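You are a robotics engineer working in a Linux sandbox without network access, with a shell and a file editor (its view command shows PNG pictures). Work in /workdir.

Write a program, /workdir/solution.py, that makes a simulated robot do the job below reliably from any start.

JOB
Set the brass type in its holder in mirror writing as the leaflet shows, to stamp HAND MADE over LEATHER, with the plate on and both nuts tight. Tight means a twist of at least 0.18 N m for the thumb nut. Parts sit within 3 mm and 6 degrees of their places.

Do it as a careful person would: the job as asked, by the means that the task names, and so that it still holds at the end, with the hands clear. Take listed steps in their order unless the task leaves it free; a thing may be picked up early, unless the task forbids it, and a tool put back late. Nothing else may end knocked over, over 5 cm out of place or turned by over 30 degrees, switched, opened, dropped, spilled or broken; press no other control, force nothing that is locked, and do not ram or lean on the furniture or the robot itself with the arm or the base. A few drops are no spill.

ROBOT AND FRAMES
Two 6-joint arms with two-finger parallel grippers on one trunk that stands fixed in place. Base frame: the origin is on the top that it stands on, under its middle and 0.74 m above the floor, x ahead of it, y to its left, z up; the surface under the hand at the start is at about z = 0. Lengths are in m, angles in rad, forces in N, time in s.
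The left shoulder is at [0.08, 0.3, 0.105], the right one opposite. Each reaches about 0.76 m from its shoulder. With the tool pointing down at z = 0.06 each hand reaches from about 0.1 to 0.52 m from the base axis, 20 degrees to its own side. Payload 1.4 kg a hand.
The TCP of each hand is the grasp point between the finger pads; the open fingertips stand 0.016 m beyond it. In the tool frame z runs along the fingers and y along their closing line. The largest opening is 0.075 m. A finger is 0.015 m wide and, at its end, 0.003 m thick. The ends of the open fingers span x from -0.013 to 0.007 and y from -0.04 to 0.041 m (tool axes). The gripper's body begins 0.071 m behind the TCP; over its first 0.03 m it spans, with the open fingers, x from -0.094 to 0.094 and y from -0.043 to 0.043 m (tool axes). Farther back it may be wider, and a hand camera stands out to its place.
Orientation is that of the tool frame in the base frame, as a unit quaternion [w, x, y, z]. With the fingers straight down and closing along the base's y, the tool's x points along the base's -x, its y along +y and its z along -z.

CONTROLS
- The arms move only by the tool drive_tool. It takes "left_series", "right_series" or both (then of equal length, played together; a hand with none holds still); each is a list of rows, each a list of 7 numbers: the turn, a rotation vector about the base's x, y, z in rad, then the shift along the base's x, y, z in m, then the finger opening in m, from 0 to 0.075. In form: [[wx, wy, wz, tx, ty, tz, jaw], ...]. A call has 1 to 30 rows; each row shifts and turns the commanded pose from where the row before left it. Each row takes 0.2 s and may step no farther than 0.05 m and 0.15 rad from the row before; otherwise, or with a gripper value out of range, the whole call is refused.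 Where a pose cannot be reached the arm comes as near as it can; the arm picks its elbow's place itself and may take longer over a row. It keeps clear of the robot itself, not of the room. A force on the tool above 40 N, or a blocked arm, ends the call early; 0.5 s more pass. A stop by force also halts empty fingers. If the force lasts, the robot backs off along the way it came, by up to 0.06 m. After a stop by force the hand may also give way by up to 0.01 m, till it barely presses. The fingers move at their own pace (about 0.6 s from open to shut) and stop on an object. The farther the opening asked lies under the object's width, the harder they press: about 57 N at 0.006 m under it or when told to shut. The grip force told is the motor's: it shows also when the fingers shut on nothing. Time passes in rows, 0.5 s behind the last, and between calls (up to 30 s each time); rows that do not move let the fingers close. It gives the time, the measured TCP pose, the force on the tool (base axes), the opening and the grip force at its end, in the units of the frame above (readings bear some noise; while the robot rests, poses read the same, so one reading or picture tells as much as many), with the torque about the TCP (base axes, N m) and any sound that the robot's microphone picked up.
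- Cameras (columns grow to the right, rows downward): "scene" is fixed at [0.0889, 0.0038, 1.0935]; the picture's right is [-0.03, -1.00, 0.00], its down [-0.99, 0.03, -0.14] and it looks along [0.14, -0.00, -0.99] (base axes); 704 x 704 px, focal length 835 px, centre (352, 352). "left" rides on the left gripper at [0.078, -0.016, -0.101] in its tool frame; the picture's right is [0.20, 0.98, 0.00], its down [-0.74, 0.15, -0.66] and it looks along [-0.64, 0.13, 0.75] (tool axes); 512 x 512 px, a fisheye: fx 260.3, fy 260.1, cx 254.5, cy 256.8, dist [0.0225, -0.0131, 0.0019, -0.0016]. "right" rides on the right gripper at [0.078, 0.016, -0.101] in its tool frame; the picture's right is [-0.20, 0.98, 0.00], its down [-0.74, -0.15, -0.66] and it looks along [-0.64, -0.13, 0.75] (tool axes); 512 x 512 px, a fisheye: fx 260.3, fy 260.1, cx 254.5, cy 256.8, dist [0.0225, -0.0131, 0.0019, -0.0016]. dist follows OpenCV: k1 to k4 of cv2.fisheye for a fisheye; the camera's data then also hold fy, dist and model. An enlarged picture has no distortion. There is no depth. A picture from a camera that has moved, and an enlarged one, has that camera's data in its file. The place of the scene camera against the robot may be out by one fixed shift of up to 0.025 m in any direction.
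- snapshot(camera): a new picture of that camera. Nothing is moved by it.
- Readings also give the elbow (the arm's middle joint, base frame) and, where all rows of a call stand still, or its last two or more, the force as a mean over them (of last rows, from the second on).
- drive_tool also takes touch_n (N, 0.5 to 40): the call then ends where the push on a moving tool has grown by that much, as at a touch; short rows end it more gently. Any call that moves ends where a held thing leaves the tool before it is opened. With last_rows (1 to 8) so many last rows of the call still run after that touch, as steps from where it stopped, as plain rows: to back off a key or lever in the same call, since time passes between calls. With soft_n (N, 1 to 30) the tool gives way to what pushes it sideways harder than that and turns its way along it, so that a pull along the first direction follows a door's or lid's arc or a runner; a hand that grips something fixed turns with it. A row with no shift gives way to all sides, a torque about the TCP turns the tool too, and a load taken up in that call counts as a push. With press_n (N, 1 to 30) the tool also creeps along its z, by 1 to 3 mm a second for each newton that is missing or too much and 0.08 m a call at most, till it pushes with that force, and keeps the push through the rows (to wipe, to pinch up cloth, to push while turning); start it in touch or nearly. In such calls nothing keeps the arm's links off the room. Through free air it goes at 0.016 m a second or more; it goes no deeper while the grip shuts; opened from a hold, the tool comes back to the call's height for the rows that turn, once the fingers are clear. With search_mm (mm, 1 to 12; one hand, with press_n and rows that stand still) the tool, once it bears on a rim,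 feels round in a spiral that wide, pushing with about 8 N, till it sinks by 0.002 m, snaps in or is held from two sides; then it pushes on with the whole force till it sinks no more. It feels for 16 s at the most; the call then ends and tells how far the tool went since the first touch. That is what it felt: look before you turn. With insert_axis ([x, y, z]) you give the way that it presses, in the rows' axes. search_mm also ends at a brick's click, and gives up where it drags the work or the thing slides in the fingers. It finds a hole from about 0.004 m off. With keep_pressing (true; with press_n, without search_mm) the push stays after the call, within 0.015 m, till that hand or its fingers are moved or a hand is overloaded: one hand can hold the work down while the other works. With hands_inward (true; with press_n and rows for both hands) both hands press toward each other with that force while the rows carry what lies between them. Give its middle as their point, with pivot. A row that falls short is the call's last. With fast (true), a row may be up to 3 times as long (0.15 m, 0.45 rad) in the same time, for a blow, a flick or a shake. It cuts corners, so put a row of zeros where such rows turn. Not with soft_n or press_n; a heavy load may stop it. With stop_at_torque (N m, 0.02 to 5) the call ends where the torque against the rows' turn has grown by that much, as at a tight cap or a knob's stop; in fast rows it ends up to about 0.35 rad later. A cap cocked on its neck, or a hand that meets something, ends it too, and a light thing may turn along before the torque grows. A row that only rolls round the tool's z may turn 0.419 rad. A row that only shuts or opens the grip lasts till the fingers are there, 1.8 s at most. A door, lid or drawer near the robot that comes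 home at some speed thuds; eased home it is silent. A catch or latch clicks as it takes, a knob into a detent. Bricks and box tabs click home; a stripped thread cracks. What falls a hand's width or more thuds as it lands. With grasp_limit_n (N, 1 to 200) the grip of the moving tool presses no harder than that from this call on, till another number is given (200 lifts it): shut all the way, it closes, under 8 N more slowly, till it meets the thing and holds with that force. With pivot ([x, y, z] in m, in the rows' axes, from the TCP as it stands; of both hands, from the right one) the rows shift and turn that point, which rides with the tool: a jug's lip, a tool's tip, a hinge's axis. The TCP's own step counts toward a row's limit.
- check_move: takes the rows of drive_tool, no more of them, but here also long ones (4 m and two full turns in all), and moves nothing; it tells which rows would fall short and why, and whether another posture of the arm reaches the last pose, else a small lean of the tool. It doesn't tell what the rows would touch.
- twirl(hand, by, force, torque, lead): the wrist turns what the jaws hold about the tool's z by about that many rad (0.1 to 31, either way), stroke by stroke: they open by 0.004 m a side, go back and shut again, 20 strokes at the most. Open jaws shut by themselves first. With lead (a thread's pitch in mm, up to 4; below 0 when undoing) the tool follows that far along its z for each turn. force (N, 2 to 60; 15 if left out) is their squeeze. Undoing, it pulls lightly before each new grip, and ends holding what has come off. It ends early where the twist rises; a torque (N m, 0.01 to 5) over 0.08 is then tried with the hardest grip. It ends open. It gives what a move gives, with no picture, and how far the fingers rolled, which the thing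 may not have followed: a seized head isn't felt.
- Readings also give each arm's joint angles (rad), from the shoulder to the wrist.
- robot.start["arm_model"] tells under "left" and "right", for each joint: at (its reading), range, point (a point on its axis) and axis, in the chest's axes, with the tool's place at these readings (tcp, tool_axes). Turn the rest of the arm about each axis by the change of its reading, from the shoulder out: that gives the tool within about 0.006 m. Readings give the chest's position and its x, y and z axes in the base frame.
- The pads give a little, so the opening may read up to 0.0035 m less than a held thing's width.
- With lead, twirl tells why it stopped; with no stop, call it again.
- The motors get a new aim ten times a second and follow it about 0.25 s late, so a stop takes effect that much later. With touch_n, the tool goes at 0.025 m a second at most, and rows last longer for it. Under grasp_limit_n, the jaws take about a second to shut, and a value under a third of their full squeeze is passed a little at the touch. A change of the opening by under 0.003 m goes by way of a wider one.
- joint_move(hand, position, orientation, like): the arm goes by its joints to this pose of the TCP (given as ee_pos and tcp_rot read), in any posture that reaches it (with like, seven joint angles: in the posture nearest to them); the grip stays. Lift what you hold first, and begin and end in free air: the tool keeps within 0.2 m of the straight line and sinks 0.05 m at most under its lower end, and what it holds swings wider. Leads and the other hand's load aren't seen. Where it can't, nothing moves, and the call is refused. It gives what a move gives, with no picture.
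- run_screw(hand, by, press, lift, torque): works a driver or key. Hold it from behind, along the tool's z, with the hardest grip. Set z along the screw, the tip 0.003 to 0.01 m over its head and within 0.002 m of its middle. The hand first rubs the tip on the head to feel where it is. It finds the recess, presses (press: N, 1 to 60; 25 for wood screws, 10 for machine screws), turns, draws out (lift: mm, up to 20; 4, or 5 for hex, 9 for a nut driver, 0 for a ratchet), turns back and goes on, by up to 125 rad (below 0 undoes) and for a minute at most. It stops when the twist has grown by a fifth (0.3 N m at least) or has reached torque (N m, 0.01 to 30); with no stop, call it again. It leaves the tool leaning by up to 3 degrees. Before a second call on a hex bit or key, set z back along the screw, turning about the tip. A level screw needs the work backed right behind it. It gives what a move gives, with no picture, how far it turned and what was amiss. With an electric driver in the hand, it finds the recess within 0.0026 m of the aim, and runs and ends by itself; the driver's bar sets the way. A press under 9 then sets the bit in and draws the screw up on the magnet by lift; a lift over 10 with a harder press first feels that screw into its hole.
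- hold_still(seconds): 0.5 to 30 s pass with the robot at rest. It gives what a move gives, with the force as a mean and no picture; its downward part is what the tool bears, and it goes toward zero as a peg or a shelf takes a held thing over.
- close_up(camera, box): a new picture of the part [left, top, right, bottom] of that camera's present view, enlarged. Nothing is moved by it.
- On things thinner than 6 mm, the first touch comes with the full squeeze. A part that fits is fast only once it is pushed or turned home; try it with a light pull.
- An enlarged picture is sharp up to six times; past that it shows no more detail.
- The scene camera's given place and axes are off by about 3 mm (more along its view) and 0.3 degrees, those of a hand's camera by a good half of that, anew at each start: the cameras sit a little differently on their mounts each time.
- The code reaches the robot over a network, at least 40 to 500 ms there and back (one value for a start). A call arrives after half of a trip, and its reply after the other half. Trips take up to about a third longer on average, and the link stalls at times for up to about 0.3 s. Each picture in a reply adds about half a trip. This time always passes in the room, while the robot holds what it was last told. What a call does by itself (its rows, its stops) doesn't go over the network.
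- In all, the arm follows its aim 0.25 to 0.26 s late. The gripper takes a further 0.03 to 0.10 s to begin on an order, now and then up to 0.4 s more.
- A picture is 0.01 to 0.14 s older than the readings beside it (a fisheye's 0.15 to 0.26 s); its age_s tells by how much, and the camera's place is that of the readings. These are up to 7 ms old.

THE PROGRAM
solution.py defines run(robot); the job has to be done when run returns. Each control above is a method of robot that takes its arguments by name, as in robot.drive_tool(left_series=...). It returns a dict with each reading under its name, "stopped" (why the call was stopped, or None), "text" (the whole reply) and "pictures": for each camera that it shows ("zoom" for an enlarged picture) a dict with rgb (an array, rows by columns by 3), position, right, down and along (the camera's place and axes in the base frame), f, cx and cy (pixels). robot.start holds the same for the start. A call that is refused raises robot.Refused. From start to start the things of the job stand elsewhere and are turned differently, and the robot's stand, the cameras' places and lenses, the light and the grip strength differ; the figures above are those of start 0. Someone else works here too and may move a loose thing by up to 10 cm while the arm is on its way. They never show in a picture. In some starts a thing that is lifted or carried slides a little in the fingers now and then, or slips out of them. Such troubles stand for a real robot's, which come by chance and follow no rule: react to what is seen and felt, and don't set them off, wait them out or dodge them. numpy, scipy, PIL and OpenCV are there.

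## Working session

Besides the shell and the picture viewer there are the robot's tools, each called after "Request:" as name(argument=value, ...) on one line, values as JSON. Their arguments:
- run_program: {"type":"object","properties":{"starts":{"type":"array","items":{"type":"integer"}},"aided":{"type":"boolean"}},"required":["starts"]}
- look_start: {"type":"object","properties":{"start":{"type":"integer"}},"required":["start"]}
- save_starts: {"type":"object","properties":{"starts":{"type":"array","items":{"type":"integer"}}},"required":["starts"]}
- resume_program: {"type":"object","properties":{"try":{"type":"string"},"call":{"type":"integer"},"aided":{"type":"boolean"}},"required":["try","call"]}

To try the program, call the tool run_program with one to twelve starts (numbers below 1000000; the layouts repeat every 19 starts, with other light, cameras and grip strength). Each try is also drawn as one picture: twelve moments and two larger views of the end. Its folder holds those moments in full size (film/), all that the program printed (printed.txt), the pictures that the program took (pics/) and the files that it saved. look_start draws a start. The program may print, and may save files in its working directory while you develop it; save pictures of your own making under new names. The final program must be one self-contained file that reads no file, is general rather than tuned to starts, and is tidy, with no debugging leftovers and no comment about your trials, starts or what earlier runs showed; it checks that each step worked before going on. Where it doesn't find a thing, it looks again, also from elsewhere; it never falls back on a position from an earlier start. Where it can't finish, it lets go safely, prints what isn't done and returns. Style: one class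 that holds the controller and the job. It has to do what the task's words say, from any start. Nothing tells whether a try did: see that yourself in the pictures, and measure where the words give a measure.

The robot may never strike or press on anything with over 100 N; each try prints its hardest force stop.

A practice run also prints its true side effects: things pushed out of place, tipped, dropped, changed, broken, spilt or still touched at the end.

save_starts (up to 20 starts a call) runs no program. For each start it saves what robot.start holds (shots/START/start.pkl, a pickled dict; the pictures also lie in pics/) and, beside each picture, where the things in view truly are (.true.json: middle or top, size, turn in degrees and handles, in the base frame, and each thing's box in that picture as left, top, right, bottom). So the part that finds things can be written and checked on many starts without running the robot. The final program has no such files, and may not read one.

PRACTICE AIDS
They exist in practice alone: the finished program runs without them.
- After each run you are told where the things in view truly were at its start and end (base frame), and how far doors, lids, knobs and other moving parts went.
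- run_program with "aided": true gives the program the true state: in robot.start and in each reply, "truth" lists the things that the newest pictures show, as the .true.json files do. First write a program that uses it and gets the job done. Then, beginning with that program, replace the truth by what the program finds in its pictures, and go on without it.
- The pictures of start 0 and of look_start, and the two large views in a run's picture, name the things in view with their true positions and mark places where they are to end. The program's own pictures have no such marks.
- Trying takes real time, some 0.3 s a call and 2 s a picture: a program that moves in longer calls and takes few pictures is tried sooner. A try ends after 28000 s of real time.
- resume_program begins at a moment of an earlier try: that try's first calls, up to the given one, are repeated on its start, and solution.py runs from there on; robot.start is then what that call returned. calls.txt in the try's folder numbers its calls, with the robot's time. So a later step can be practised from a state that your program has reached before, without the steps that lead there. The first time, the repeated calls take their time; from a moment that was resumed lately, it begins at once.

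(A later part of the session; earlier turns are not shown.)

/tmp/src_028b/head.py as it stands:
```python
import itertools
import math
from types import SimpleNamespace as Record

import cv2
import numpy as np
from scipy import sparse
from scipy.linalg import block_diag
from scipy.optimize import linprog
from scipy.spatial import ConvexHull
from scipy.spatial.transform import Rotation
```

```bash
cd /workdir; cat src/head.py src/a_geom.py src/b_parts.py
```

```text
import itertools
import math
import re
from types import SimpleNamespace as Record

import cv2
import numpy as np
from scipy import sparse
from scipy.linalg import block_diag
from scipy.optimize import linprog
from scipy.spatial import ConvexHull
from scipy.spatial.transform import Rotation


# ---------------------------------------------------------------- frames and solids

UP = np.array([0.0, 0.0, 1.0])
DOWN = np.diag([-1.0, 1.0, -1.0])       # the tool with its fingers straight down


def changed(record, **fields):
    return Record(**{**vars(record), **fields})


def turn(vector):
    return cv2.Rodrigues(np.asarray(vector, float))[0]


def turn_of(R):
    return Rotation.from_matrix(R).as_rotvec()


def rx(a):
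    c, s = math.cos(a), math.sin(a)
    return np.array([[1, 0, 0], [0, c, -s], [0, s, c]])


def ry(a):
    c, s = math.cos(a), math.sin(a)
    return np.array([[c, 0, s], [0, 1, 0], [-s, 0, c]])


def rz(a):
    c, s = math.cos(a), math.sin(a)
    return np.array([[c, -s, 0], [s, c, 0], [0, 0, 1]])


def pose(R=np.eye(3), p=(0, 0, 0)):
    T = np.eye(4)
    T[:3, :3], T[:3, 3] = R, p
    return T


def shift(x=0.0, y=0.0, z=0.0):
    return pose(p=(x, y, z))


def inv(T):
    return pose(T[:3, :3].T, -T[:3, :3].T @ T[:3, 3])


def apply(T, points):
    return np.asarray(points) @ T[:3, :3].T + T[:3, 3]


def twist(x):
    """The pose for a small shift and turn, six numbers."""
    return pose(turn(x[3:]), x[:3])


def twist_of(T):
    return np.r_[T[:3, 3], turn_of(T[:3, :3])]


def adjoint(T):
    """Carries a twist given in the frame T out into the frame that T is given in."""
    R, A = T[:3, :3], np.zeros((6, 6))
    A[:3, :3] = A[3:, 3:] = R
    A[:3, 3:] = np.cross(T[:3, 3], R.T).T
    return A


def spread(metres, degrees):
    """The covariance of a twist from its standard deviations."""
    return np.diag(np.r_[np.broadcast_to(metres, 3), np.radians(np.broadcast_to(degrees, 3))] ** 2)


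def unit(v):
    return v / (np.linalg.norm(v, axis=-1, keepdims=True) + 1e-12)


def apart(A, B):
    return float(np.linalg.norm(A[:3, 3] - B[:3, 3]))


def angle(a, b):
    return math.acos(np.clip(np.dot(a, b), -1, 1))


def swing(a, b):
    """The least turn that takes the direction a to b."""
    return turn(unit(np.cross(a, b)) * angle(a, b))


def directions(n):
    """That many directions spread evenly over the sphere, from the top down."""
    z, a = np.linspace(1, -1, 2 * n + 1)[1::2], np.arange(n) * np.pi * (3 - math.sqrt(5))
    return np.c_[np.sqrt(1 - z * z)[:, None] * np.c_[np.cos(a), np.sin(a)], z]


def hull(corners):
    """A convex solid, as the rows (normal, offset) of its faces."""
    return np.unique(ConvexHull(np.asarray(corners, float)).equations.round(7), axis=0)


def box_corners(x, y, z):
    return np.array(list(itertools.product(x, y, z)), float)


def box(x, y, z):
    return np.c_[np.r_[-np.eye(3), np.eye(3)], [x[0], y[0], z[0], -x[1], -y[1], -z[1]]]


def ring(radius, n=24, centre=(0, 0)):
    a = np.arange(n) * 2 * np.pi / n
    return np.c_[radius * np.cos(a), radius * np.sin(a)] + centre


def rectangle(half, centre=(0, 0)):
    return np.array([(-1, -1), (1, -1), (1, 1), (-1, 1)]) * half + centre


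def at_height(outline, z):
    return np.c_[outline, np.full(len(outline), z)]


def cylinder(radius, z, centre=(0, 0)):
    return hull(np.vstack([at_height(ring(radius * 1.04, 8, centre), h) for h in z]))


def placed(T, solids, grow=0.0):
    """The solids, given in the frame T, in the outer frame."""
    back = inv(T)
    return [s @ back - [0, 0, 0, grow] for s in solids]


def distance(solids, points):
    """How far each point is from the nearest solid (below zero inside one)."""
    least = np.full(np.shape(points)[:-1], np.inf)
    for s in solids:
        least = np.minimum(least, (points @ s[:, :3].T + s[:, 3]).max(-1))
    return least


def stacked(solids):
    """Many solids in one array, for gaps."""
    faces = max(map(len, solids))
    return np.array([np.resize(s, (faces, 4)) for s in solids], np.float32).transpose(1, 0, 2).copy()


def gaps(stack, points):
    """Like distance, for a stack of solids."""
    return (stack @ np.c_[points, np.ones(len(points))].T.astype(np.float32)).max(0).min(0)


def hidden(solids, points, eye):
    """Which points have one of the solids between them and the eye."""
    out = np.zeros(points.shape[:-1], bool)
    for s in solids:
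        a = points @ s[:, :3].T + s[:, 3]
        b = s[:, :3] @ eye + s[:, 3] - a
        t = -a / np.where(abs(b) < 1e-12, 1e-12, b)
        out |= np.where(b < 0, t, 0).max(-1) < np.where(b >= 0, t, 1).min(-1)
    return out


def loop(outline, z):
    return at_height(np.r_[outline, outline[:1]], z)


def sides(half, z, centre=(0, 0)):
    """The four sides of a rectangle, without its corners."""
    corners = loop(rectangle(half, centre), z)
    return [np.array([a, b]) + unit(np.array([b - a, a - b])) * 0.0008 for a, b in zip(corners, corners[1:])]


def edge_points(lines, step):
    """Points along the lines, with their directions and the number of the line that each is on."""
    points, along, owner = [], [], []
    for k, line in enumerate(lines):
        steps = np.diff(line, axis=0)
        ends = np.cumsum(np.linalg.norm(steps, axis=1))
        n = max(1, round(ends[-1] / step))
        s = (np.arange(n) + 0.5) / n * ends[-1]
        i = np.searchsorted(ends, s)
        along.append(unit(steps[i]))
        points.append(line[i + 1] - along[-1] * (ends[i] - s)[:, None])
        owner.append(np.full(n, k))
    return np.vstack(points), np.vstack(along), np.concatenate(owner)


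def model(solids, step, sharp, blocks=(), radius=0.0, rods=(), sunk=(), openings=(), drawn=()):
    """The edges of a part.

    Blocks have edges rounded by the radius, rods (an axis and a radius) show their two outlines,
    sunk edges show only through one of the openings at z = 0, and drawn ones only from well above.
    """
    rounded, middles = [], []
    for corners in (box_corners(*block) for block in blocks):
        for a, b in itertools.combinations(corners, 2):
            if (a != b).sum() == 1:
                rounded.append(np.array([a, b]) + unit(np.array([b - a, a - b])) * 0.001)
                middles.append(corners.mean(0))
    axes, radii = [axis for axis, _ in rods for _ in "+-"], [s * r for _, r in rods for s in (1, -1)]
    points, along, owner = edge_points([*rounded, *axes, *sharp, *sunk, *drawn], step)
    kind = np.searchsorted(np.cumsum([len(rounded), len(axes), len(sharp), len(sunk)]), owner, "right")
    bulge, k = np.zeros_like(points), kind == 0
    bulge[k] = radius * unit(np.sign(points[k] - np.reshape(middles, (-1, 3))[owner[k]]) * (along[k] == 0))
    aside = np.zeros((len(points), 1))
    aside[kind == 1, 0] = np.array(radii)[owner[kind == 1] - len(rounded)]
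    shafts = [hull(np.r_[at_height(o, -1.0), at_height(o, 1.0)]) for o in openings]
    nearest = np.argmin([distance([s], points) for s in shafts], axis=0) if shafts else 0
    return Record(points=points - (math.sqrt(2) - 1) * bulge, along=along, bulge=bulge, aside=aside, solids=solids,
                  cores=placed(np.eye(4), solids, -0.0004), shafts=shafts, shaft_of=np.where(kind == 3, nearest, -1),
                  drawn=kind == 4)


PER_POINT = ("points", "along", "bulge", "aside", "shaft_of", "drawn")


def without_edges(shape, unwanted):
    return changed(shape, **{name: getattr(shape, name)[~unwanted(shape.points)] for name in PER_POINT})


def with_edges(shape, lines, step, solids):
    """The shape with more sharp edges, and with more solids that hide some of them."""
    more = model(solids, step, lines) if lines else None
    names = PER_POINT if more else ()
    return changed(shape, cores=shape.cores + placed(np.eye(4), solids, -0.0004),
                   **{name: np.concatenate([getattr(shape, name), getattr(more, name)]) for name in names})
# ---------------------------------------------------------------- the parts

# The raised letters as seen from above, as outlines in tenths of a millimetre.
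GLYPHS = {
    "A": ["-9 62 9 62 62 -62 36 -62 22 -28 -22 -28 -36 -62 -62 -62", "0 20 11 -5 -11 -5"],
    "B": ["44 62 0 62 -19 57 -30 45 -34 29 -30 15 -21 4 -36 -5 -44 -25 -39 -44 -24 -58 -5 -62 44 -62",
          "20 39 3 39 -7 33 -7 21 3 13 20 13", "20 -10 -5 -10 -16 -18 -16 -31 -5 -38 20 -38"],
    "D": ["57 62 8 62 -20 56 -40 41 -52 21 -56 0 -52 -21 -40 -41 -20 -56 8 -62 57 -62",
          "33 39 5 39 -15 32 -27 16 -31 0 -27 -16 -15 -32 5 -39 33 -39"],
    "E": ["38 62 -38 62 -38 39 14 39 14 12 -35 12 -35 -11 14 -11 14 -39 -38 -39 -38 -62 38 -62"],
    "F": ["35 62 -35 62 -35 39 10 39 10 14 -35 14 -35 -9 10 -9 10 -62 35 -62"],
    "H": ["53 62 28 62 28 12 -28 12 -28 62 -53 62 -53 -62 -28 -62 -28 -11 28 -11 28 -62 53 -62"],
    "K": ["56 62 31 62 31 16 -11 62 -43 62 10 5 -56 -62 -19 -62 31 -8 31 -62 56 -62"],
    "L": ["38 62 13 62 13 -39 -38 -39 -38 -62 38 -62"],
    "M": ["60 62 35 62 0 18 -35 62 -60 62 -60 -62 -35 -62 -35 24 0 -19 35 24 35 -62 60 -62"],
    "N": ["57 62 36 62 -32 -20 -32 62 -57 62 -57 -62 -36 -62 32 20 32 -62 57 -62"],
    "R": ["49 62 10 62 -11 57 -23 43 -26 26 -21 8 -10 -3 -25 -21 -50 -62 -21 -62 0 -28 12 -15 24 -12 24 -62 49 -62",
          "24 39 8 38 -1 31 -1 20 8 12 24 11"],
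    "T": ["53 62 -53 62 -53 39 -12 39 -12 -62 12 -62 12 39 53 39"],
    "*": ["0 63 -46 0 0 -63 46 0"]}
OUTLINES = {letter: [np.array(o.split(), float).reshape(-1, 2) * 0.983e-4 for o in outlines]
            for letter, outlines in GLYPHS.items()}

# A piece of type: the origin is in its middle, z points to its face and y to the letter's head.
PIECE_BOTTOM, PIECE_FLANGE, PIECE_SHOULDER, PIECE_FACE = -0.0125, -0.0048, 0.01169, 0.0133
PIECE_BLOCKS = [((-0.00782, 0.00782), (-0.00981, 0.00981), (PIECE_BOTTOM, PIECE_FLANGE)),
                ((-0.0078, 0.0078), (-0.00785, 0.00785), (PIECE_FLANGE, PIECE_SHOULDER))]
LETTER_FIELD = box((-0.006, 0.006), (-0.006, 0.006), (PIECE_SHOULDER, PIECE_FACE))
PIECE_CORNERS = np.vstack([box_corners(*block) for block in PIECE_BLOCKS])
PIECES = {letter: without_edges(model([box(*block) for block in PIECE_BLOCKS], 0.001, [], PIECE_BLOCKS, 0.00062,
                                      drawn=sides((0.00729, 0.00729), PIECE_SHOULDER) + [loop(o, PIECE_FACE) for o in outlines]),
                                lambda p: (abs(p[:, 2] - PIECE_FLANGE) < 0.0005) & (abs(p[:, 1]) < 0.007) & (abs(p[:, 0]) > 0.007))
          for letter, outlines in {**OUTLINES, None: []}.items()}

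# The holder: the origin is in the middle of its top, x runs along it and y toward the row with the gap.
SPARES = "BFK"      # the leaflet says that these are left over
ROWS = {0.017: "HAND MADE"[::-1], -0.017: "*LEATHER*"[::-1]}
POCKETS = {(0.019 * (k - 4), y): letter for y, row in ROWS.items() for k, letter in enumerate(row) if letter != " "}
POCKET_HALF, POCKET_DEPTH = (0.0085, 0.0105), 0.008
STUDS, STUD_HEIGHT = [(-0.122, 0.0), (0.122, 0.0)], 0.013
HOLDER_HALF, HOLDER_THICKNESS = (0.14, 0.033), 0.017
HOLDER = model([box((-0.14, 0.14), (-0.033, 0.033), (-HOLDER_THICKNESS, 0))]
               + [cylinder(0.003, (0, STUD_HEIGHT - 0.001), c) for c in STUDS], 0.003,
               sides(HOLDER_HALF, 0) + sides(HOLDER_HALF, -HOLDER_THICKNESS)
               + [side for c in POCKETS for side in sides(POCKET_HALF, 0, c)]
               + [loop(ring(0.002, centre=c), STUD_HEIGHT) for c in STUDS],
               rods=[(at_height([c, c], (0.001, 0.011)), 0.003) for c in STUDS],
               sunk=[side for c in POCKETS for side in sides(POCKET_HALF, -POCKET_DEPTH, c)],
               openings=[rectangle(POCKET_HALF, c) for c in POCKETS])

MIDDLE_POCKET = model([], 0.001, sides(POCKET_HALF, 0, (0, -0.017))[::2])      # the row opposite has its gap here

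# The plate: the origin is in the middle of its top.
PLATE_HALF, PLATE_THICKNESS, WINDOW_HALF = (0.138, 0.0292), 0.004, (0.0855, 0.00915)
PLATE_BARS = [rectangle((0.138, 0.00785))] + [r for s in (1, -1) for r in (rectangle((0.02625, 0.0292), (s * 0.11175, 0)),
                                                                           rectangle((0.138, 0.0015), (0, s * 0.0277)))]
PLATE_OUTLINES = [rectangle(PLATE_HALF)] + [rectangle(WINDOW_HALF, (0, y)) for y in ROWS] \
    + [ring(0.0038, centre=c) for c in STUDS]
PLATE = model([hull(np.r_[at_height(bar, 0), at_height(bar, -PLATE_THICKNESS)]) for bar in PLATE_BARS], 0.003,
              [loop(o, z) for o in PLATE_OUTLINES for z in (0, -PLATE_THICKNESS)])

# A thumb nut: the origin is in its middle.
NUT_RADIUS, NUT_HALF = 0.01275, 0.0051
NUT_RIMS = [(NUT_RADIUS, 0.00425), (0.0119, NUT_HALF), (0.00395, NUT_HALF)]
NUT_CORNERS = np.vstack([at_height(ring(r), s * z) for r, z in NUT_RIMS[:2] for s in (1, -1)])
NUT = model([hull(NUT_CORNERS)], 0.0011, [loop(ring(r, 48), s * z) for r, z in NUT_RIMS for s in (1, -1)],
            rods=[(at_height([(0, 0)] * 2, (-0.004, 0.004)), NUT_RADIUS)])
NUT_KNURLED = with_edges(NUT, [at_height([xy, xy], (-0.004, 0.004)) for xy in ring(NUT_RADIUS)], 0.0011, [])
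NUT_FACES = without_edges(NUT, lambda p: abs(p[:, 2]) < 0.005)

# The slab that the work lies on: the origin is in the middle of its top, x runs along it.
SLAB_HALF, SLAB_TOP = (0.349, 0.1243), 0.012
SLAB = model([box((-0.35, 0.35), (-0.125, 0.125), (-SLAB_TOP, 0))], 0.008, sides(SLAB_HALF, 0))
BARS = [box((x - 0.004, x + 0.004), (0.035, 0.115), (0, 0.011)) for x in (-0.1, 0.1)]     # the plate starts on these
PLATE_ON_BARS = shift(y=0.075, z=0.011 + PLATE_THICKNESS)

# The leaflet's board: the origin is in the middle of its foot, x runs along the foot and y points behind it.
LEAFLET_LEAN = pose(rx(np.radians(-28)))
LEAFLET_CORNERS = apply(LEAFLET_LEAN, box_corners((-0.21, 0.21), (0.001,), (0, 0.305)))
LEAFLET = model([hull(np.r_[LEAFLET_CORNERS, box_corners((-0.21, 0.21), (0.29,), (0,))])], 0.008,
                [apply(LEAFLET_LEAN @ pose(rx(np.pi / 2)), side)
                 for half, middle in (((0.21, 0.1525), 0.1525), ((0.19, 0.044), 0.076), ((0.19, 0.045), 0.207))
                 for side in sides(half, 0, (0, middle))])

# The ways in which the small parts can lie at rest.
PIECE_RESTS = [np.eye(3), ry(np.pi / 2), rx(np.radians(97)), rx(np.pi)]
NUT_RESTS = [np.eye(3), rx(np.pi / 2)]
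```

```bash
cd /workdir; cat src/j_job.py
```

```text
    # ------------------------------------------------------------ handling

    def take(self, plan):
        """Picks the planned part up; gives the arm, or None if a closer look tells against it."""
        part = plan.part
        for slack in (0.0, 0.001, 0.002, 0.002, None):
            arm, T = plan.arm, part.pose @ plan.grip.approach
            self.park(but=arm)
            note("take", part.letter or part.kind.name, arm.name, "moves", plan.moves, "cost %.2f" % plan.cost, part.pose[:3, 3].round(3), "tool", tool_note(T))
            self.hover(arm, T, plan.grip.opening)
            if slack is None:
                break
            self.relocate(arm, part)
            if not any(part is other for other in self.wanted()) or (plan := self.plan([part], slack)) is None:
                return None
            T = part.pose @ plan.grip.approach
            way = twist_of(inv(true_tool(arm, arm.q)) @ shift(z=LOOKOUT) @ T)
            if plan.arm is arm and np.linalg.norm(way[:3]) < 0.02 and np.linalg.norm(way[3:]) < 0.3:
                break
        self.type_checked &= not (part.askew and self.by_holder(part.pose))
        arm.aim, arm.jaw = arm.q, plan.grip.opening
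        self.come_down(arm, T)
        off = self.home_in(arm, T)
        note("down off", (twist_of(inv(T) @ true_tool(arm, arm.q)) * MMDEG).round(1))
        if np.linalg.norm(off[:3]) > 0.0045:
            raise Trouble(f"the fingers did not get round a {part.kind.name}")
        self.grip(arm, 0.0)
        note("width %.1f of %.1f" % (arm.width * 1000, plan.grip.width * 1000))
        if not -0.005 < arm.width - plan.grip.width < (WIDE_OPEN if plan.grip.blind else 0.0045):
            self.grip(arm, plan.grip.opening)
            raise Trouble(f"the grip missed a {part.kind.name}")
        arm.held = Record(part=part, pose=twist(off * (1, 0, 1, 0, 1, 0)) @ inv(plan.grip.pose), width=plan.grip.width,
                          share=0.0, fix=np.eye(4), taken_at=T, blind=plan.grip.blind)
        self.lift(arm, HOVER)
        if not arm.held.blind:
            self.read_held(arm, self.inspect(arm))
        return arm

    def let_go(self, arm, opening):
        """Opens the fingers by that much and lifts the hand clear."""
        opening, arm.held = min(max(arm.held.width, arm.width) + opening, WIDE_OPEN), None
        self.grip(arm, opening)
        self.lift(arm, LOOKOUT + 0.005)

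    def put_down(self, arm, target):
        """Stands the held part on the table and finds it again there."""
        part, T = arm.held.part, target.pose @ inv(arm.held.pose)
        note("stage", target.stage.rest, target.pose[:3, 3].round(3), "tip %.0f" % np.degrees(angle(target.pose[:3, 2], target.stage.pose[:3, 2])), tool_note(T))
        self.hover(arm, T)
        if arm.held.blind:
            part.letter = None
        else:
            self.inspect(arm)
        T = target.pose @ inv(arm.held.pose)
        self.come_down(arm, T, 0.004)
        if apart(true_tool(arm, arm.q), T) > 0.009:
            raise Trouble("something is in the way where a part was to stand")
        self.move(arm, shift(z=-0.002) @ T, step=0.003)
        note("set down at", (twist_of(inv(T) @ true_tool(arm, arm.q)) * MMDEG).round(1))
        part.pose, part.askew = target.stage.pose, False
        self.let_go(arm, GAP * (1 + arm.held.blind))
        self.relocate(arm, part)

    @staticmethod
    def fix_distance(arm, high):
        """Corrects the held part's distance from the camera, as it seems that much higher than what it stands on."""
        if abs(high) < 0.004:
            tool, eye = true_tool(arm, arm.q), changed(arm.lens, pose=true_camera(arm, arm.q))
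            T = tool @ arm.held.fix @ arm.held.pose
            arm.held.fix = inv(tool) @ pose(T[:3, :3], along_ray(eye, T[:3, 3], T[2, 3] - high)) @ inv(arm.held.pose)

    def corners_for(self, arm, seat):
        """The corners of a pocket for which the hand has room to lean, the freest first."""
        room = self.obstacles(arm)

        def freedom(corner):
            q = readings_for(arm, self.holder @ eased(seat, corner, 0, 0, 0.007, *EASING[:, 3:].max(0)) @ inv(arm.held.pose))
            return min(self.clearance(arm, q, arm.width, room), 0.04 * leeway(q))

        corners = sorted(itertools.product((1, -1), repeat=2), key=freedom, reverse=True)
        note("corners", [(c, round(freedom(c) * 1000, 1)) for c in corners])
        return [corner for corner in corners if freedom(corner) > -0.001] or corners[:1]

    def over_seat(self, arm, seat):
        """Where the arm's readings have the held part, from its seat."""
        return (inv(self.holder @ seat) @ true_tool(arm, arm.q) @ arm.held.pose)[:3, 3]

    def dip(self, arm, seat, corner, vigour):
        """Dips one corner of the held piece into its pocket, slides it up to the walls there and rights it."""
        to_tool, arm.aim = inv(arm.held.pose), arm.q
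        self.come_down(arm, self.holder @ seat @ to_tool, EASING[0, 2])
        lag = self.over_seat(arm, seat)[2] - EASING[0, 2]
        note("over", (self.over_seat(arm, seat) * 1000).round(1), corner)
        if lag > 0.006:
            self.lost.append((self.holder @ seat)[:3, 3])
            raise Trouble("something lies on a pocket")
        steps, arm.aim = EASING.copy(), (arm.aim + arm.q) / 2
        steps[:, :2] += 0.15 * vigour * np.maximum(steps[:, :2], 0)
        steps[:, 2] -= (max(0.0, lag / 2) + 0.0007 * vigour) * (steps[:, 2] < POCKET_DEPTH)
        self.follow(arm, [readings_for(arm, self.holder @ eased(seat, corner, *step) @ to_tool) for step in steps])

    def ease_in(self, arm, seat):
        """Brings the held piece down into its pocket."""
        corners = self.corners_for(arm, seat)
        self.hover(arm, self.holder @ seat @ inv(arm.held.pose))
        for attempt in range(7):
            self.sight(arm, seat)
            self.dip(arm, seat, corners[attempt % len(corners)], min(attempt, 4))
            off = self.over_seat(arm, seat)
            note("eased", (off * 1000).round(1))
            if PIECE_KIND.inside[0] < off[2] < PIECE_KIND.inside[1] and abs(off[:2]).max() < 0.0045:
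                return
            shot("blocked", self.look(arm, (T := true_tool(arm, arm.q) @ arm.held.pose)[:3, 3] + box_corners(*[(-0.025, 0.025)] * 3)), [(shape_of(arm.held.part), T), (self.dressed_holder(), self.holder)])
            self.lift(arm, LOOKOUT - EASING[-1, 2], 0.008)
        raise Trouble("a piece does not go into its pocket")

    def lower_on(self, arm, seat):
        """Lowers the held plate or nut over the studs, steering by the hand's camera."""
        kind = arm.held.part.kind
        feet = kind.corners[kind.corners[:, 2] < kind.corners[:, 2].min() + 1e-4]

        def seated():
            return self.holder @ seat @ inv(arm.held.fix @ arm.held.pose)

        self.hover(arm, seated())
        self.sight(arm, seat)
        arm.aim, pushes = arm.q, 0
        for attempt in range(14):
            aside = np.r_[np.zeros((2, 2)), ring(0.0012, 6)[[0, 3, 1, 4, 2, 5]]][pushes % 8]
            self.come_down(arm, self.holder @ shift(*aside) @ inv(self.holder) @ seated(), kind.entry + 0.003)
            over = self.sight(arm, seat)
            miss = abs(apply(seat @ over, feet) - apply(seat, feet) - (*aside, 0))[:, :2].max()
            note("over", (twist_of(over) * MMDEG).round(2), "miss %.2f" % (miss * 1000))
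            arm.aim = (arm.aim + arm.q) / 2
            if miss > 0.001 + 0.0001 * attempt:
                continue
            self.move(arm, shift(*self.holder[:3, 2] * (kind.release - over[2, 3])) @ true_tool(arm, arm.aim), step=0.003)
            over, pushes = self.sight(arm, seat), pushes + 1
            note("pushed", (twist_of(over) * MMDEG).round(2))
            if kind.inside[0] < over[2, 3] < kind.inside[1] and abs(over[:2, 3]).max() < 0.002:
                return
            if kind is NUT_KIND and over[2, 3] > kind.inside[1]:
                self.fix_distance(arm, over[2, 3] - kind.entry)
        raise Trouble(f"a {kind.name} does not go on")

    def set_piece(self, arm, target):
        part = arm.held.part
        self.ease_in(arm, target.seat)
        self.forget(part)
        self.filled.add(target.place)
        self.type_checked &= len(self.filled) < len(POCKETS)
        self.let_go(arm, 0.008)
        view = self.look(arm, apply(self.holder, at_height(ring(0.05, centre=target.place), 0.005)))
        self.fit_holder(view)
        if not self.check_pockets(view, [target.place]):
            raise Trouble("a piece is not home in its pocket")

    def set_plate(self, arm, target):
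        self.lower_on(arm, target.seat)
        self.plate.pose, self.plate.askew = self.holder @ target.seat, True
        self.let_go(arm, 0.012)
        self.check_plate(arm)

    def set_nut(self, arm, target):
        part = arm.held.part
        self.lower_on(arm, target.seat)
        self.forget(part)
        self.nuts_on[target.place] = False
        self.let_go(arm, GAP)

    def spin(self, arm, path):
        """Turns the nut through one stroke with a light grip and goes back; tells whether it ran free."""
        self.grip(arm, 0.0, force=12)
        if arm.width < 2 * NUT_RADIUS - 0.005:
            raise Trouble("the grip missed the nut on its stud")
        free = self.follow(arm, path[1:], stop_at_torque=0.12)
        k = np.argmin(np.linalg.norm(path - arm.q, axis=1))
        note("stroke", free, k, len(path), "%.1f" % (arm.width * 1000), (twist_of(inv(true_tool(arm, path[k])) @ true_tool(arm, arm.q)) * MMDEG).round(1), arm.torque)
        self.grip(arm, NUT_OPENING)
        self.follow(arm, path[k::-1])
        return free

    def firm_up(self, arm, path):
        """Turns the nut on in small steps with the full grip; tells whether the wrist has felt it tight."""
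        self.grip(arm, 0.0)
        twists, tight = [], False
        for q in np.linspace(path[:-1], path[1:], 4, endpoint=False, axis=1).reshape(-1, 6)[1:32]:
            if not self.follow(arm, [q]):
                break
            twists.append(arm.torque @ self.holder[:3, 2])
            if tight := len(twists) > 1 and np.mean(twists[-2:]) > FIRM or sum(t > ENOUGH for t in twists) > 5:
                break
        note("firm", tight, np.round(twists, 2))
        self.follow(arm, [arm.q])
        self.grip(arm, NUT_OPENING)
        return tight

    def run_down(self, arm, path, binds):
        """Gives the nut two turns, after backing it off if it binds; tells whether it became snug on the way."""
        if binds:
            self.follow(arm, path[1:])
            self.spin(arm, path[::-1])
            self.follow(arm, path[-2::-1])
        return not all(self.spin(arm, path) for _ in range(math.ceil(4 * np.pi / STROKE_STEP / (len(path) - 1))))

    def try_thread(self, arm, stud):
        """Pulls at the nut with a faint grip; if it comes off, its thread has not taken and it is put on anew."""
        T = true_tool(arm, arm.aim)
        self.grip(arm, 0.0, force=3)
        self.lift(arm, LOOKOUT, 0.004)
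        self.grip(arm, 0.0)
        note("pulled %.1f" % (arm.width * 1000))
        if arm.width < 2 * NUT_RADIUS - 0.005:
            return self.grip(arm, NUT_OPENING)
        del self.nuts_on[stud]
        arm.held = Record(part=part_for(NUT_KIND, Record(pose=T @ inv(NUT_GRIP), letter=None)), pose=inv(NUT_GRIP),
                          width=2 * NUT_RADIUS, share=0.0, fix=np.eye(4), taken_at=T, blind=False)
        self.inspect(arm)
        self.set_nut(arm, Record(place=stud, seat=inv(self.holder) @ T @ inv(NUT_GRIP)))

    def tighten(self, stud):
        """Runs the nut down its stud till it is snug on the plate, and then makes it tight."""
        arm, stroke = self.stroke_round(stud)
        self.park(but=arm)
        self.hover(arm, self.holder @ stroke[0], NUT_OPENING)
        snug, tight, lowest, stalled = False, False, np.inf, 0
        for _ in range(16):
            height = self.nut_height(arm, stud)
            down, (lowest, stalled) = height < 0.0025, (height, 0) if height < lowest - 0.001 else (lowest, stalled + 1)
            if tight and down:
                self.nuts_on[stud] = True
                return
            path, arm.aim = np.array([readings_for(arm, self.holder @ T) for T in stroke]), arm.q
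            self.come_down(arm, self.holder @ stroke[0])
            self.home_in(arm, self.holder @ stroke[0])
            if stalled > 4:
                return self.try_thread(arm, stud)
            if down and (snug or stalled == 3):
                snug, tight = False, self.firm_up(arm, path)
            else:
                snug, tight = self.run_down(arm, path, snug), False
            self.lift(arm, LOOKOUT)
        raise Trouble("a nut does not become tight")

    # ------------------------------------------------------------ the job

    def wanted(self):
        """The parts that may be handled next: the type first, then the plate, then the nuts."""
        if self.plate and self.plate.askew and not self.plate_on:
            return [self.plate]
        if len(self.filled) < len(POCKETS):
            pieces = [part for part in self.parts if part.kind is PIECE_KIND and self.seats(part)]
            read = [part for part in pieces if part.letter]
            return read + [part for part in pieces if not part.letter and (part.askew or len(read) < len(POCKETS) - len(self.filled))]
        if not self.plate_on:
            return [self.plate] if self.plate and self.type_checked else []
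        return [part for part in self.parts if part.kind is NUT_KIND]

    def undone(self):
        """What is still to do, in words."""
        empty = [letter for pocket, letter in POCKETS.items() if pocket not in self.filled]
        loose = len(STUDS) - sum(self.nuts_on.values())
        return [f"set the type {' '.join(empty)}"] * bool(empty) + ["put the plate on"] * (not self.plate_on) \
            + [f"tighten {loose} of the nuts"] * bool(loose)

    def step(self):
        """Tightens a nut, or moves one part: into its seat, or to where it can be gripped for that."""
        if loose := [stud for stud, tight in self.nuts_on.items() if not tight]:
            return self.tighten(loose[0])
        self.proofread()
        parts = self.wanted()
        if (plan := self.plan(parts)) is None:
            return self.look_closer(parts)
        if (arm := self.take(plan)) is None:
            return
        part, target = arm.held.part, self.target_for(arm)
        if target.seat is None:
            self.put_down(arm, target)
        else:
            note("seat", target.place, tool_note(self.holder @ target.seat @ inv(arm.held.pose)))
            {"piece": self.set_piece, "plate": self.set_plate, "nut": self.set_nut}[part.kind.name](arm, target)

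    def recover(self):
        """Brings the hands up after a step has failed, and puts what they hold back where it was taken."""
        for arm in self.arms:
            arm.aim = arm.q
            if not arm.parked and true_tool(arm, arm.q)[2, 3] < 0.085:
                if not arm.held and arm.jaw == 0 and arm.width > 0.004:
                    self.grip(arm, arm.width + GAP)
                self.move(arm, shift(z=0.035) @ true_tool(arm, arm.q))
            if arm.held:
                self.hover(arm, arm.held.taken_at)
                self.come_down(arm, arm.held.taken_at, 0.002)
                self.let_go(arm, GAP)

    def attempt(self, *actions):
        """Does the actions in turn; tells whether all have worked."""
        try:
            for action in actions:
                action()
        except (Trouble, self.robot.Refused) as trouble:
            note("TROUBLE", trouble)
            self.last_trouble = str(trouble)
            for arm in (arm for arm in self.arms if not arm.parked):
                self.shunned.append((arm.name, arm.q))
                self.type_checked &= not self.by_holder(true_tool(arm, arm.q))
            return False
        return True

    def run(self):
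        self.attempt(self.swing_aside)
        in_order, furthest, idle = False, 0, 0
        while self.undone() and idle < PATIENCE:
            in_order = self.attempt(self.step) if in_order else self.attempt(self.recover, self.survey)
            progress = len(self.filled) + self.plate_on + sum(1 + tight for tight in self.nuts_on.values())
            furthest, idle = max(furthest, progress), 0 if progress > furthest else idle + 1
            self.unrest = 0.08 * max(0, idle - 2)
        if not self.attempt(self.recover, self.park):
            self.attempt(self.recover, self.park)
        print(f"Not done: {'; '.join(self.undone())} ({self.last_trouble})." if self.undone()
              else "The type is set, the plate is on and both nuts are tight.")


def run(robot):
    TypeSetter(robot).run()
```

```bash
cd /workdir; cat src/c_vision.py src/d_arm.py
```

```text
# ---------------------------------------------------------------- fitting models to pictures

def view_of(picture):
    """A picture with its camera; the camera's pose is the one that was read until it is corrected."""
    u, _, vt = np.linalg.svd(np.c_[picture["right"], picture["down"], picture["along"]])
    rgb, read = np.asarray(picture["rgb"]), pose(u @ vt, picture["position"])
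    return Record(rgb=rgb, smooth=cv2.GaussianBlur(rgb.astype(np.float32), (0, 0), 0.7), size=np.array(rgb.shape[1::-1]),
                  read=read, pose=read, blockers=[], decoys=[], glare=True, dist=picture.get("dist"),
                  focal=np.array([picture["f"], picture.get("fy", picture["f"])]),
                  centre=np.array([picture["cx"], picture["cy"]]) - 0.5)


def pixels(view, points):
    points = (points - view.pose[:3, 3]) @ view.pose[:3, :3]
    xy, z = points[..., :2], points[..., 2:]
    if view.dist is None:
        return view.centre + view.focal * xy / np.maximum(z, 1e-3)
    r = np.linalg.norm(xy, axis=-1, keepdims=True) + 1e-12
    t = np.arctan2(r, z)
    return view.centre + view.focal * xy / r * t * np.polyval([*view.dist[::-1], 1], np.minimum(t, 1.3) ** 2)


def in_view(view, uv, border=4):
    return ((uv > border) & (uv < view.size - border)).all(-1)


def in_sight(view, points, border=4):
    return in_view(view, pixels(view, points), border) & ~hidden(view.blockers, points, view.pose[:3, 3])


def covered(view, solids, points):
    """Which points are in line with one of the solids, before or behind it."""
    return hidden(solids, 2 * points - view.pose[:3, 3], view.pose[:3, 3])


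def pixel_size(view, point):
    """The width of a pixel at this point, in metres."""
    return (point - view.pose[:3, 3]) @ view.pose[:3, 2] / view.focal[0]


def along_ray(view, point, z):
    """Where the ray through the point has the height z."""
    eye = view.pose[:3, 3]
    return eye + (point - eye) * (z - eye[2]) / (point[2] - eye[2])


def in_frame(view, T):
    """The view with the world moved by T."""
    return changed(view, pose=T @ view.pose, blockers=placed(T, view.blockers))


def sample(image, uv):
    uv = uv.astype(np.float32)
    return cv2.remap(image, uv[..., 0], uv[..., 1], cv2.INTER_LINEAR, borderMode=cv2.BORDER_REPLICATE)


def grid_on(plane, low, high, cell):
    """Points on a plane, in columns along its x and rows along its y."""
    x, y = np.meshgrid(np.arange(low[0], high[0], cell), np.arange(low[1], high[1], cell))
    return apply(plane, np.dstack([x, y, 0 * x]))


def flatten(view, plane, low, high, cell, masks=()):
    """The picture laid out on a plane's grid, and which cells it shows past these solids."""
    points = grid_on(plane, low, high, cell)
    uv, blur = pixels(view, points), 0.4 * cell / max(pixel_size(view, points.mean((0, 1))), cell / 20)
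    image = cv2.GaussianBlur(view.smooth, (0, 0), blur) if blur > 0.6 else view.smooth
    return sample(image, uv), in_view(view, uv, 1) & ~hidden(masks, points, view.pose[:3, 3])


def seen_edges(view, shape, T):
    """The model's edge points in sight, their directions, and how exactly each can be placed."""
    eye, bulge = apply(inv(T), view.pose[:3, 3]), shape.bulge
    across = unit(np.cross(shape.along, eye - shape.points))
    outward = (across * unit(bulge)).sum(1, keepdims=True)
    outline = abs(outward) > 0.7
    exact = (abs(outward[:, 0]) > 0.9) | ~bulge.any(1)      # beside a face seen edge-on, metal mirrors what is behind
    radius = np.linalg.norm(bulge, axis=1, keepdims=True)
    points = shape.points + outline * (radius * np.sign(outward) * across - bulge) + shape.aside * across
    seen = ~hidden(shape.cores, points, eye) & (abs((unit(eye - points) * shape.along).sum(1)) < 0.97)
    seen &= ~shape.drawn | (unit(eye - points)[:, 2] > 0.2)
    for k, shaft in enumerate(shape.shafts):
        sunk = shape.shaft_of == k
        p = points[sunk]
        seen[sunk] = distance([shaft], p + (eye - p) * p[:, 2:] / (p[:, 2:] - eye[2])) < -0.0003
    seen[seen] = in_sight(view, apply(T, points[seen]))
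    return points[seen], shape.along[seen], np.where(exact[seen], 1.0, 0.1)


def edge_maps(image, shown):
    """For eight directions, how clearly an edge runs that way at each cell (0 to 1)."""
    root = np.sqrt(image + 10)
    gx, gy = (cv2.Sobel(root, cv2.CV_32F, *d) / 4 for d in ((1, 0), (0, 1)))
    xx, xy, yy = (gx * gx).sum(2), (gx * gy).sum(2), (gy * gy).sum(2)
    shown = cv2.erode(shown.astype(np.uint8), np.ones((3, 3)))
    maps = []
    for a in np.arange(8) * np.pi / 8:
        lead = np.maximum(math.cos(2 * a) * (yy - xx) - 2 * math.sin(2 * a) * xy, 0)
        maps.append(cv2.GaussianBlur(shown * (lead / (xx + yy + 0.12)) ** 2, (0, 0), 0.8))
    return np.array(maps, np.float32)


def way_of(steps):
    """Which of the edge maps' directions each step has."""
    return np.round(np.arctan2(steps[:, 1], steps[:, 0]) * 8 / np.pi).astype(int) % 8


def search(view, shape, poses, reach, cell, keep=4, most=120, alone=0.0, masks=()):
    """Slides each pose by up to reach, level with the first; gives the best few as (score, pose).

    With alone, a place scores by how much better it fits than those that far from it.
    """
    level, eye = shift(z=poses[0][2, 3]), view.pose[:3, 3]

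    def drop(p):
        return (p + (eye - p) * (p[:, 2:] - level[2, 3]) / np.minimum(p[:, 2:] - eye[2], -0.01))[:, :2]

    drawn = []
    for T in poses:
        points, along, _ = seen_edges(view, shape, T)
        if len(points) >= 12:
            pick = np.linspace(0, len(points) - 1, min(most, len(points))).astype(int)
            p = drop(apply(T, points[pick]))
            d = drop(apply(T, points[pick] + 1e-4 * along[pick])) - p
            drawn.append((T, p, way_of(d)))
    if not drawn:
        return []
    n = int(reach / cell)
    spots = np.vstack([p for _, p, _ in drawn])
    low, high = spots.min(0) - n * cell, spots.max(0) + (n + 2) * cell
    if (high - low).max() > 1500 * cell:
        return []
    maps, found = edge_maps(*flatten(view, level, low, high, cell, masks)), []
    for T, p, ways in drawn:
        scores = np.zeros((2 * n + 1, 2 * n + 1), np.float32)
        for way, (i, j) in zip(ways, np.round((p - low) / cell).astype(int)):
            scores += maps[way, j - n:j + n + 1, i - n:i + n + 1]
        stretch = (eye[2] - T[2, 3]) / (eye[2] - level[2, 3]) * cell
        if alone:
            m = round(alone / cell)
            wide = np.pad(cv2.dilate(scores, np.ones((3, 3))), m, "edge")
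            scores -= np.max([wide[j:j + 2 * n + 1, i:i + 2 * n + 1]
                              for i, j in np.round(ring(m, 24, (m, m))).astype(int)], axis=0)
        _, score, _, (i, j) = cv2.minMaxLoc(scores)
        found.append((score / len(p), shift((i - n) * stretch, (j - n) * stretch) @ T))
    best, some = [], shape.points[::9]
    for score, T in sorted(found, key=lambda f: -f[0]):
        if len(best) < keep and all(abs(apply(T, some) - apply(B, some)).max() > 5 * cell for _, B in best):
            best.append((score, T))
    return best


def crowding(points, radius):
    """For each point, about how many of them lie within the radius."""
    return np.exp(-(np.linalg.norm(points[:, None] - points, axis=2) / radius) ** 2).sum(1)


def evidence(view, shape, T):
    """The length of the model's edges that the picture shows, less that of the missing ones, in points.

    Edges that overlap count once, and those in line with a decoy half.
    """
    points, along, exact = seen_edges(view, shape, T)
    offset, clear, _, _ = measure_edges(view, T, points, along, exact, 0.0003)
    found = (abs(offset) < 0.0003 + 0.0002 * (1 - exact)) * np.minimum(clear / 0.3, 1)
    points = apply(T, points)
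    crowd = crowding(pixels(view, points), 0.0008 / pixel_size(view, T[:3, 3])) * (1 + covered(view, view.decoys, points))
    return float(((1.6 * found - 0.6) / crowd).sum())


def measure_edges(view, T, points, along, exact, width):
    """For each point: how far off the nearest edge lies (m), how clear and exact it is, and how a twist moves it."""
    if not len(points):
        return np.zeros(0), np.zeros(0), np.zeros(0), np.zeros((0, 6))
    uv = pixels(view, apply(T, points))
    slope = np.stack([pixels(view, apply(T, points + 1e-6 * e)) - uv for e in np.eye(3)], 2) * 1e6
    tangent = unit(np.einsum("nij,nj->ni", slope, along))
    normal = tangent[:, ::-1] * [-1, 1]
    pull = np.einsum("ni,nij->nj", normal, slope)
    size = pixel_size(view, apply(T, points.mean(0)))
    sigma = max(width / size, 1.0)
    step = max(0.5, sigma / 5)
    s = np.arange(-14, 15) * step
    line = uv[:, None] + s[:, None] * normal[:, None]
    profile = sum(sample(view.smooth, line + k * step * tangent[:, None]) for k in (-3, -1, 1, 3)) / 4
    rise = np.linalg.norm(profile[:, 2:] - profile[:, :-2], axis=2)
    strength = rise[:, 1:-1] / np.sqrt(profile[:, 2:-2].max(2) + 10)
    peak = (rise[:, 1:-1] >= rise[:, :-2]) & (rise[:, 1:-1] > rise[:, 2:])
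    clear = peak * strength ** 2 / (strength ** 2 + 0.5 ** 2)
    k, n = (clear * np.exp(-0.5 * (s[2:-2] / sigma) ** 2)).argmax(1), np.arange(len(uv))
    a, b, c = rise[n, k], rise[n, k + 1], rise[n, k + 2]
    offset = s[k + 2] + step * np.clip(0.5 * (a - c) / np.minimum(a - 2 * b + c, -1e-6), -1, 1)
    return offset * size, clear[n, k], exact, np.c_[pull, np.cross(points, pull)] * size


def refine(views, shape, T, prior, width, expected=None):
    """Draws the model on to the edges in the views, from up to about width away.

    prior is the covariance of the pose round expected. Gives the pose, its covariance
    and the share of the model's edges that were found.
    """
    expected = T if expected is None else expected
    fine = max(0.00018, min(pixel_size(v, T[:3, 3]) for v in views))
    widths, stiffness = np.geomspace(max(width, fine), fine, 5), np.linalg.inv(prior)
    for w in [widths[0], *widths, fine]:
        offset, clear, exact, J = map(np.concatenate,
                                      zip(*(measure_edges(v, T, *seen_edges(v, shape, T), w) for v in views)))
        if len(offset) < 12:
            return Record(pose=T, cov=prior, share=0.0, count=0)
        x, away = np.zeros(6), twist_of(inv(T) @ expected)
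        for _ in range(4):
            trust = clear * (exact if w < 0.0005 else 1) / (1 + ((offset - J @ x) / (0.7 * w)) ** 2) ** 2 / w ** 2
            information = J.T @ (J * trust[:, None]) + stiffness
            x = np.linalg.solve(information, J.T @ (trust * offset) + stiffness @ away)
        T = T @ twist(x)
    found = (abs(offset - J @ x) < 1.2 * fine + 0.0003 * (1 - exact)) * np.minimum(clear / 0.3, 1)
    return Record(pose=T, cov=np.linalg.inv(information), share=float(found.mean()), count=len(offset))


def best_of(fits):
    return max(fits, key=lambda fit: fit.share, default=Record(share=0.0))


def upright_spread(T, metres, degrees):
    """A covariance given along the world's axes, for a part with the pose T."""
    A = adjoint(pose(T[:3, :3].T))
    return A @ spread(metres, degrees) @ A.T


def sighted_spread(view, T, across, along, degrees):
    """A covariance given across and along the line of sight, for a part with the pose T."""
    A = adjoint(pose(T[:3, :3].T @ swing(UP, unit(view.pose[:3, 3] - T[:3, 3]))))
    return A @ spread((across, across, along), degrees) @ A.T
# ---------------------------------------------------------------- the arms
# Joint angles are zero with the upper arm upright, the forearm level and the fingers down.

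SIDE = {"left": 1, "right": -1}
LINKS = np.array([(0.06, 0.3, 0.064), (0.02, 0, 0.041), (0, 0, 0.264), (0.245, 0, 0.06), (0, 0, -0.074), (0, 0, 0)])
JOINT_TURNS = (rz, ry, ry, ry, rx, rz)
WRIST_TO_TCP = np.array([-0.0441, 0, -0.1663])
LOWEST = np.array([-2.58, -1.536, -1.536, -3.107, -1.536, -2.059])
HIGHEST = np.array([2.58, 2.059, 1.483, -0.035, 1.536, 2.059])
EASY_REACH = np.maximum(LOWEST + 0.1, (-9, -9, -0.9, -9, -9, -9)), HIGHEST - 0.1
# How far the true arm may be from its readings: joint zeros, sag, its base, its camera's mount.
JOINT_ERROR, SAG, BASE_ERROR, MOUNT_ERROR = slice(0, 6), slice(6, 9), slice(9, 15), slice(15, 21)
ERROR_SPREAD = np.r_[[0.035] * 6, [0.02] * 3, [0.018] * 3, [0.02] * 3, [0.0015] * 3, [0.004] * 3]


def joint_frames(side, q):
    """The places of the six joints, and the tool's pose."""
    R, p, places = np.eye(3), np.zeros(3), []
    for link, joint_turn, a in zip(LINKS * [1, side, 1], JOINT_TURNS, q):
        p = p + R @ link
        R = R @ joint_turn(a)
        places.append(p)
    return np.array(places), pose(R @ DOWN, p + R @ WRIST_TO_TCP)


def joint_angles(side, T):
    """The joint angles for a pose of the tool; beyond its reach, those of the stretched arm."""
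    M = T[:3, :3] @ DOWN
    x, y, z = T[:3, 3] - M @ WRIST_TO_TCP - (0.06, 0.3 * side, 0.105)
    heading = math.atan2(y, x)
    N = rz(-heading) @ M
    pitch = math.atan2(N[0, 2], N[2, 2])
    r, z = math.hypot(x, y) - 0.02 + 0.074 * math.sin(pitch), z + 0.074 * math.cos(pitch)
    upper, fore = 0.264, math.hypot(0.245, 0.06)
    bend = math.acos(min(1, max(-1, (r * r + z * z - upper ** 2 - fore ** 2) / (2 * upper * fore))))
    shoulder = math.atan2(r, z) - math.atan2(fore * math.sin(bend), upper + fore * math.cos(bend))
    elbow = bend - math.atan2(0.245, 0.06)
    return np.array([heading, shoulder, elbow, pitch - shoulder - elbow, math.asin(-N[1, 2]),
                     math.atan2(N[1, 0], N[1, 1])])


def joint_error(q, error):
    """How far the joints truly are from their readings q."""
    pitch = q[1] + q[2] + q[3]
    hand = -0.15 * math.sin(pitch)
    forearm = 0.245 * math.cos(q[1] + q[2]) + 0.06 * math.sin(q[1] + q[2]) + hand
    levers = np.array([0.264 * math.sin(q[1]) + forearm - 0.35, forearm - 0.2, hand])
    return error[JOINT_ERROR] + np.r_[0, error[SAG] * levers, 0, 0]


def true_tool(arm, q, error=None):
    error = arm.error if error is None else error
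    return twist(error[BASE_ERROR]) @ joint_frames(arm.side, q + joint_error(q, error))[1]


def true_camera(arm, q, error=None):
    error = arm.error if error is None else error
    return true_tool(arm, q, error) @ arm.mount @ twist(error[MOUNT_ERROR])


def readings_for(arm, T):
    """The joint readings at which the tool truly has the pose T."""
    q = joint_angles(arm.side, arm.from_world @ T)
    return q - joint_error(q, arm.error)


def leeway(q):
    """How far the arm is from its nearest limit, in rad."""
    return min((q - LOWEST).min(), (HIGHEST - q).min(), q[2] + 1.0)


def slopes(function, x):
    """A function's value and its derivatives."""
    value = function(x)
    return value, np.transpose([function(x + 1e-6 * e) - value for e in np.eye(len(x))]) * 1e6


def sighting_error(arm, q, mark, seen, x):
    """The twist between a landmark as seen and as the arm's and the landmark's errors x have it."""
    return twist_of(inv(seen) @ inv(true_camera(arm, q, x[:-6])) @ mark.pose @ twist(x[-6:]))


def solve_arm(arm, marks, sightings):
    """Sets the arm's errors from sightings of landmarks; tells which of the sightings agree with them."""
    n = len(ERROR_SPREAD)
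    prior = block_diag(np.diag(ERROR_SPREAD ** -2.0), *[np.linalg.inv(m.cov) for m in marks])
    x = np.r_[arm.error, np.zeros(6 * len(marks))]
    for tolerance in (1e6, 1e4, 300, 60, 20, 20):
        information, pull, agree = prior.copy(), -prior @ x, []
        for q, k, fit in sightings:
            slots = np.r_[:n, n + 6 * k:n + 6 * k + 6]
            error, J = slopes(lambda y: sighting_error(arm, q, marks[k], fit.pose, y), x[slots])
            A = adjoint(inv(fit.pose) @ inv(arm.mount))
            weight = np.linalg.inv(16 * fit.cov + A @ spread(0.0005, 0.15) @ A.T)
            agree.append(error @ weight @ error < 40)
            weight /= 1 + error @ weight @ error / tolerance
            information[np.ix_(slots, slots)] += J.T @ weight @ J
            pull[slots] -= J.T @ weight @ error
        x += np.linalg.solve(information, pull)
    arm.error, arm.from_world = x[:n], inv(twist(x[BASE_ERROR]))
    return agree
```

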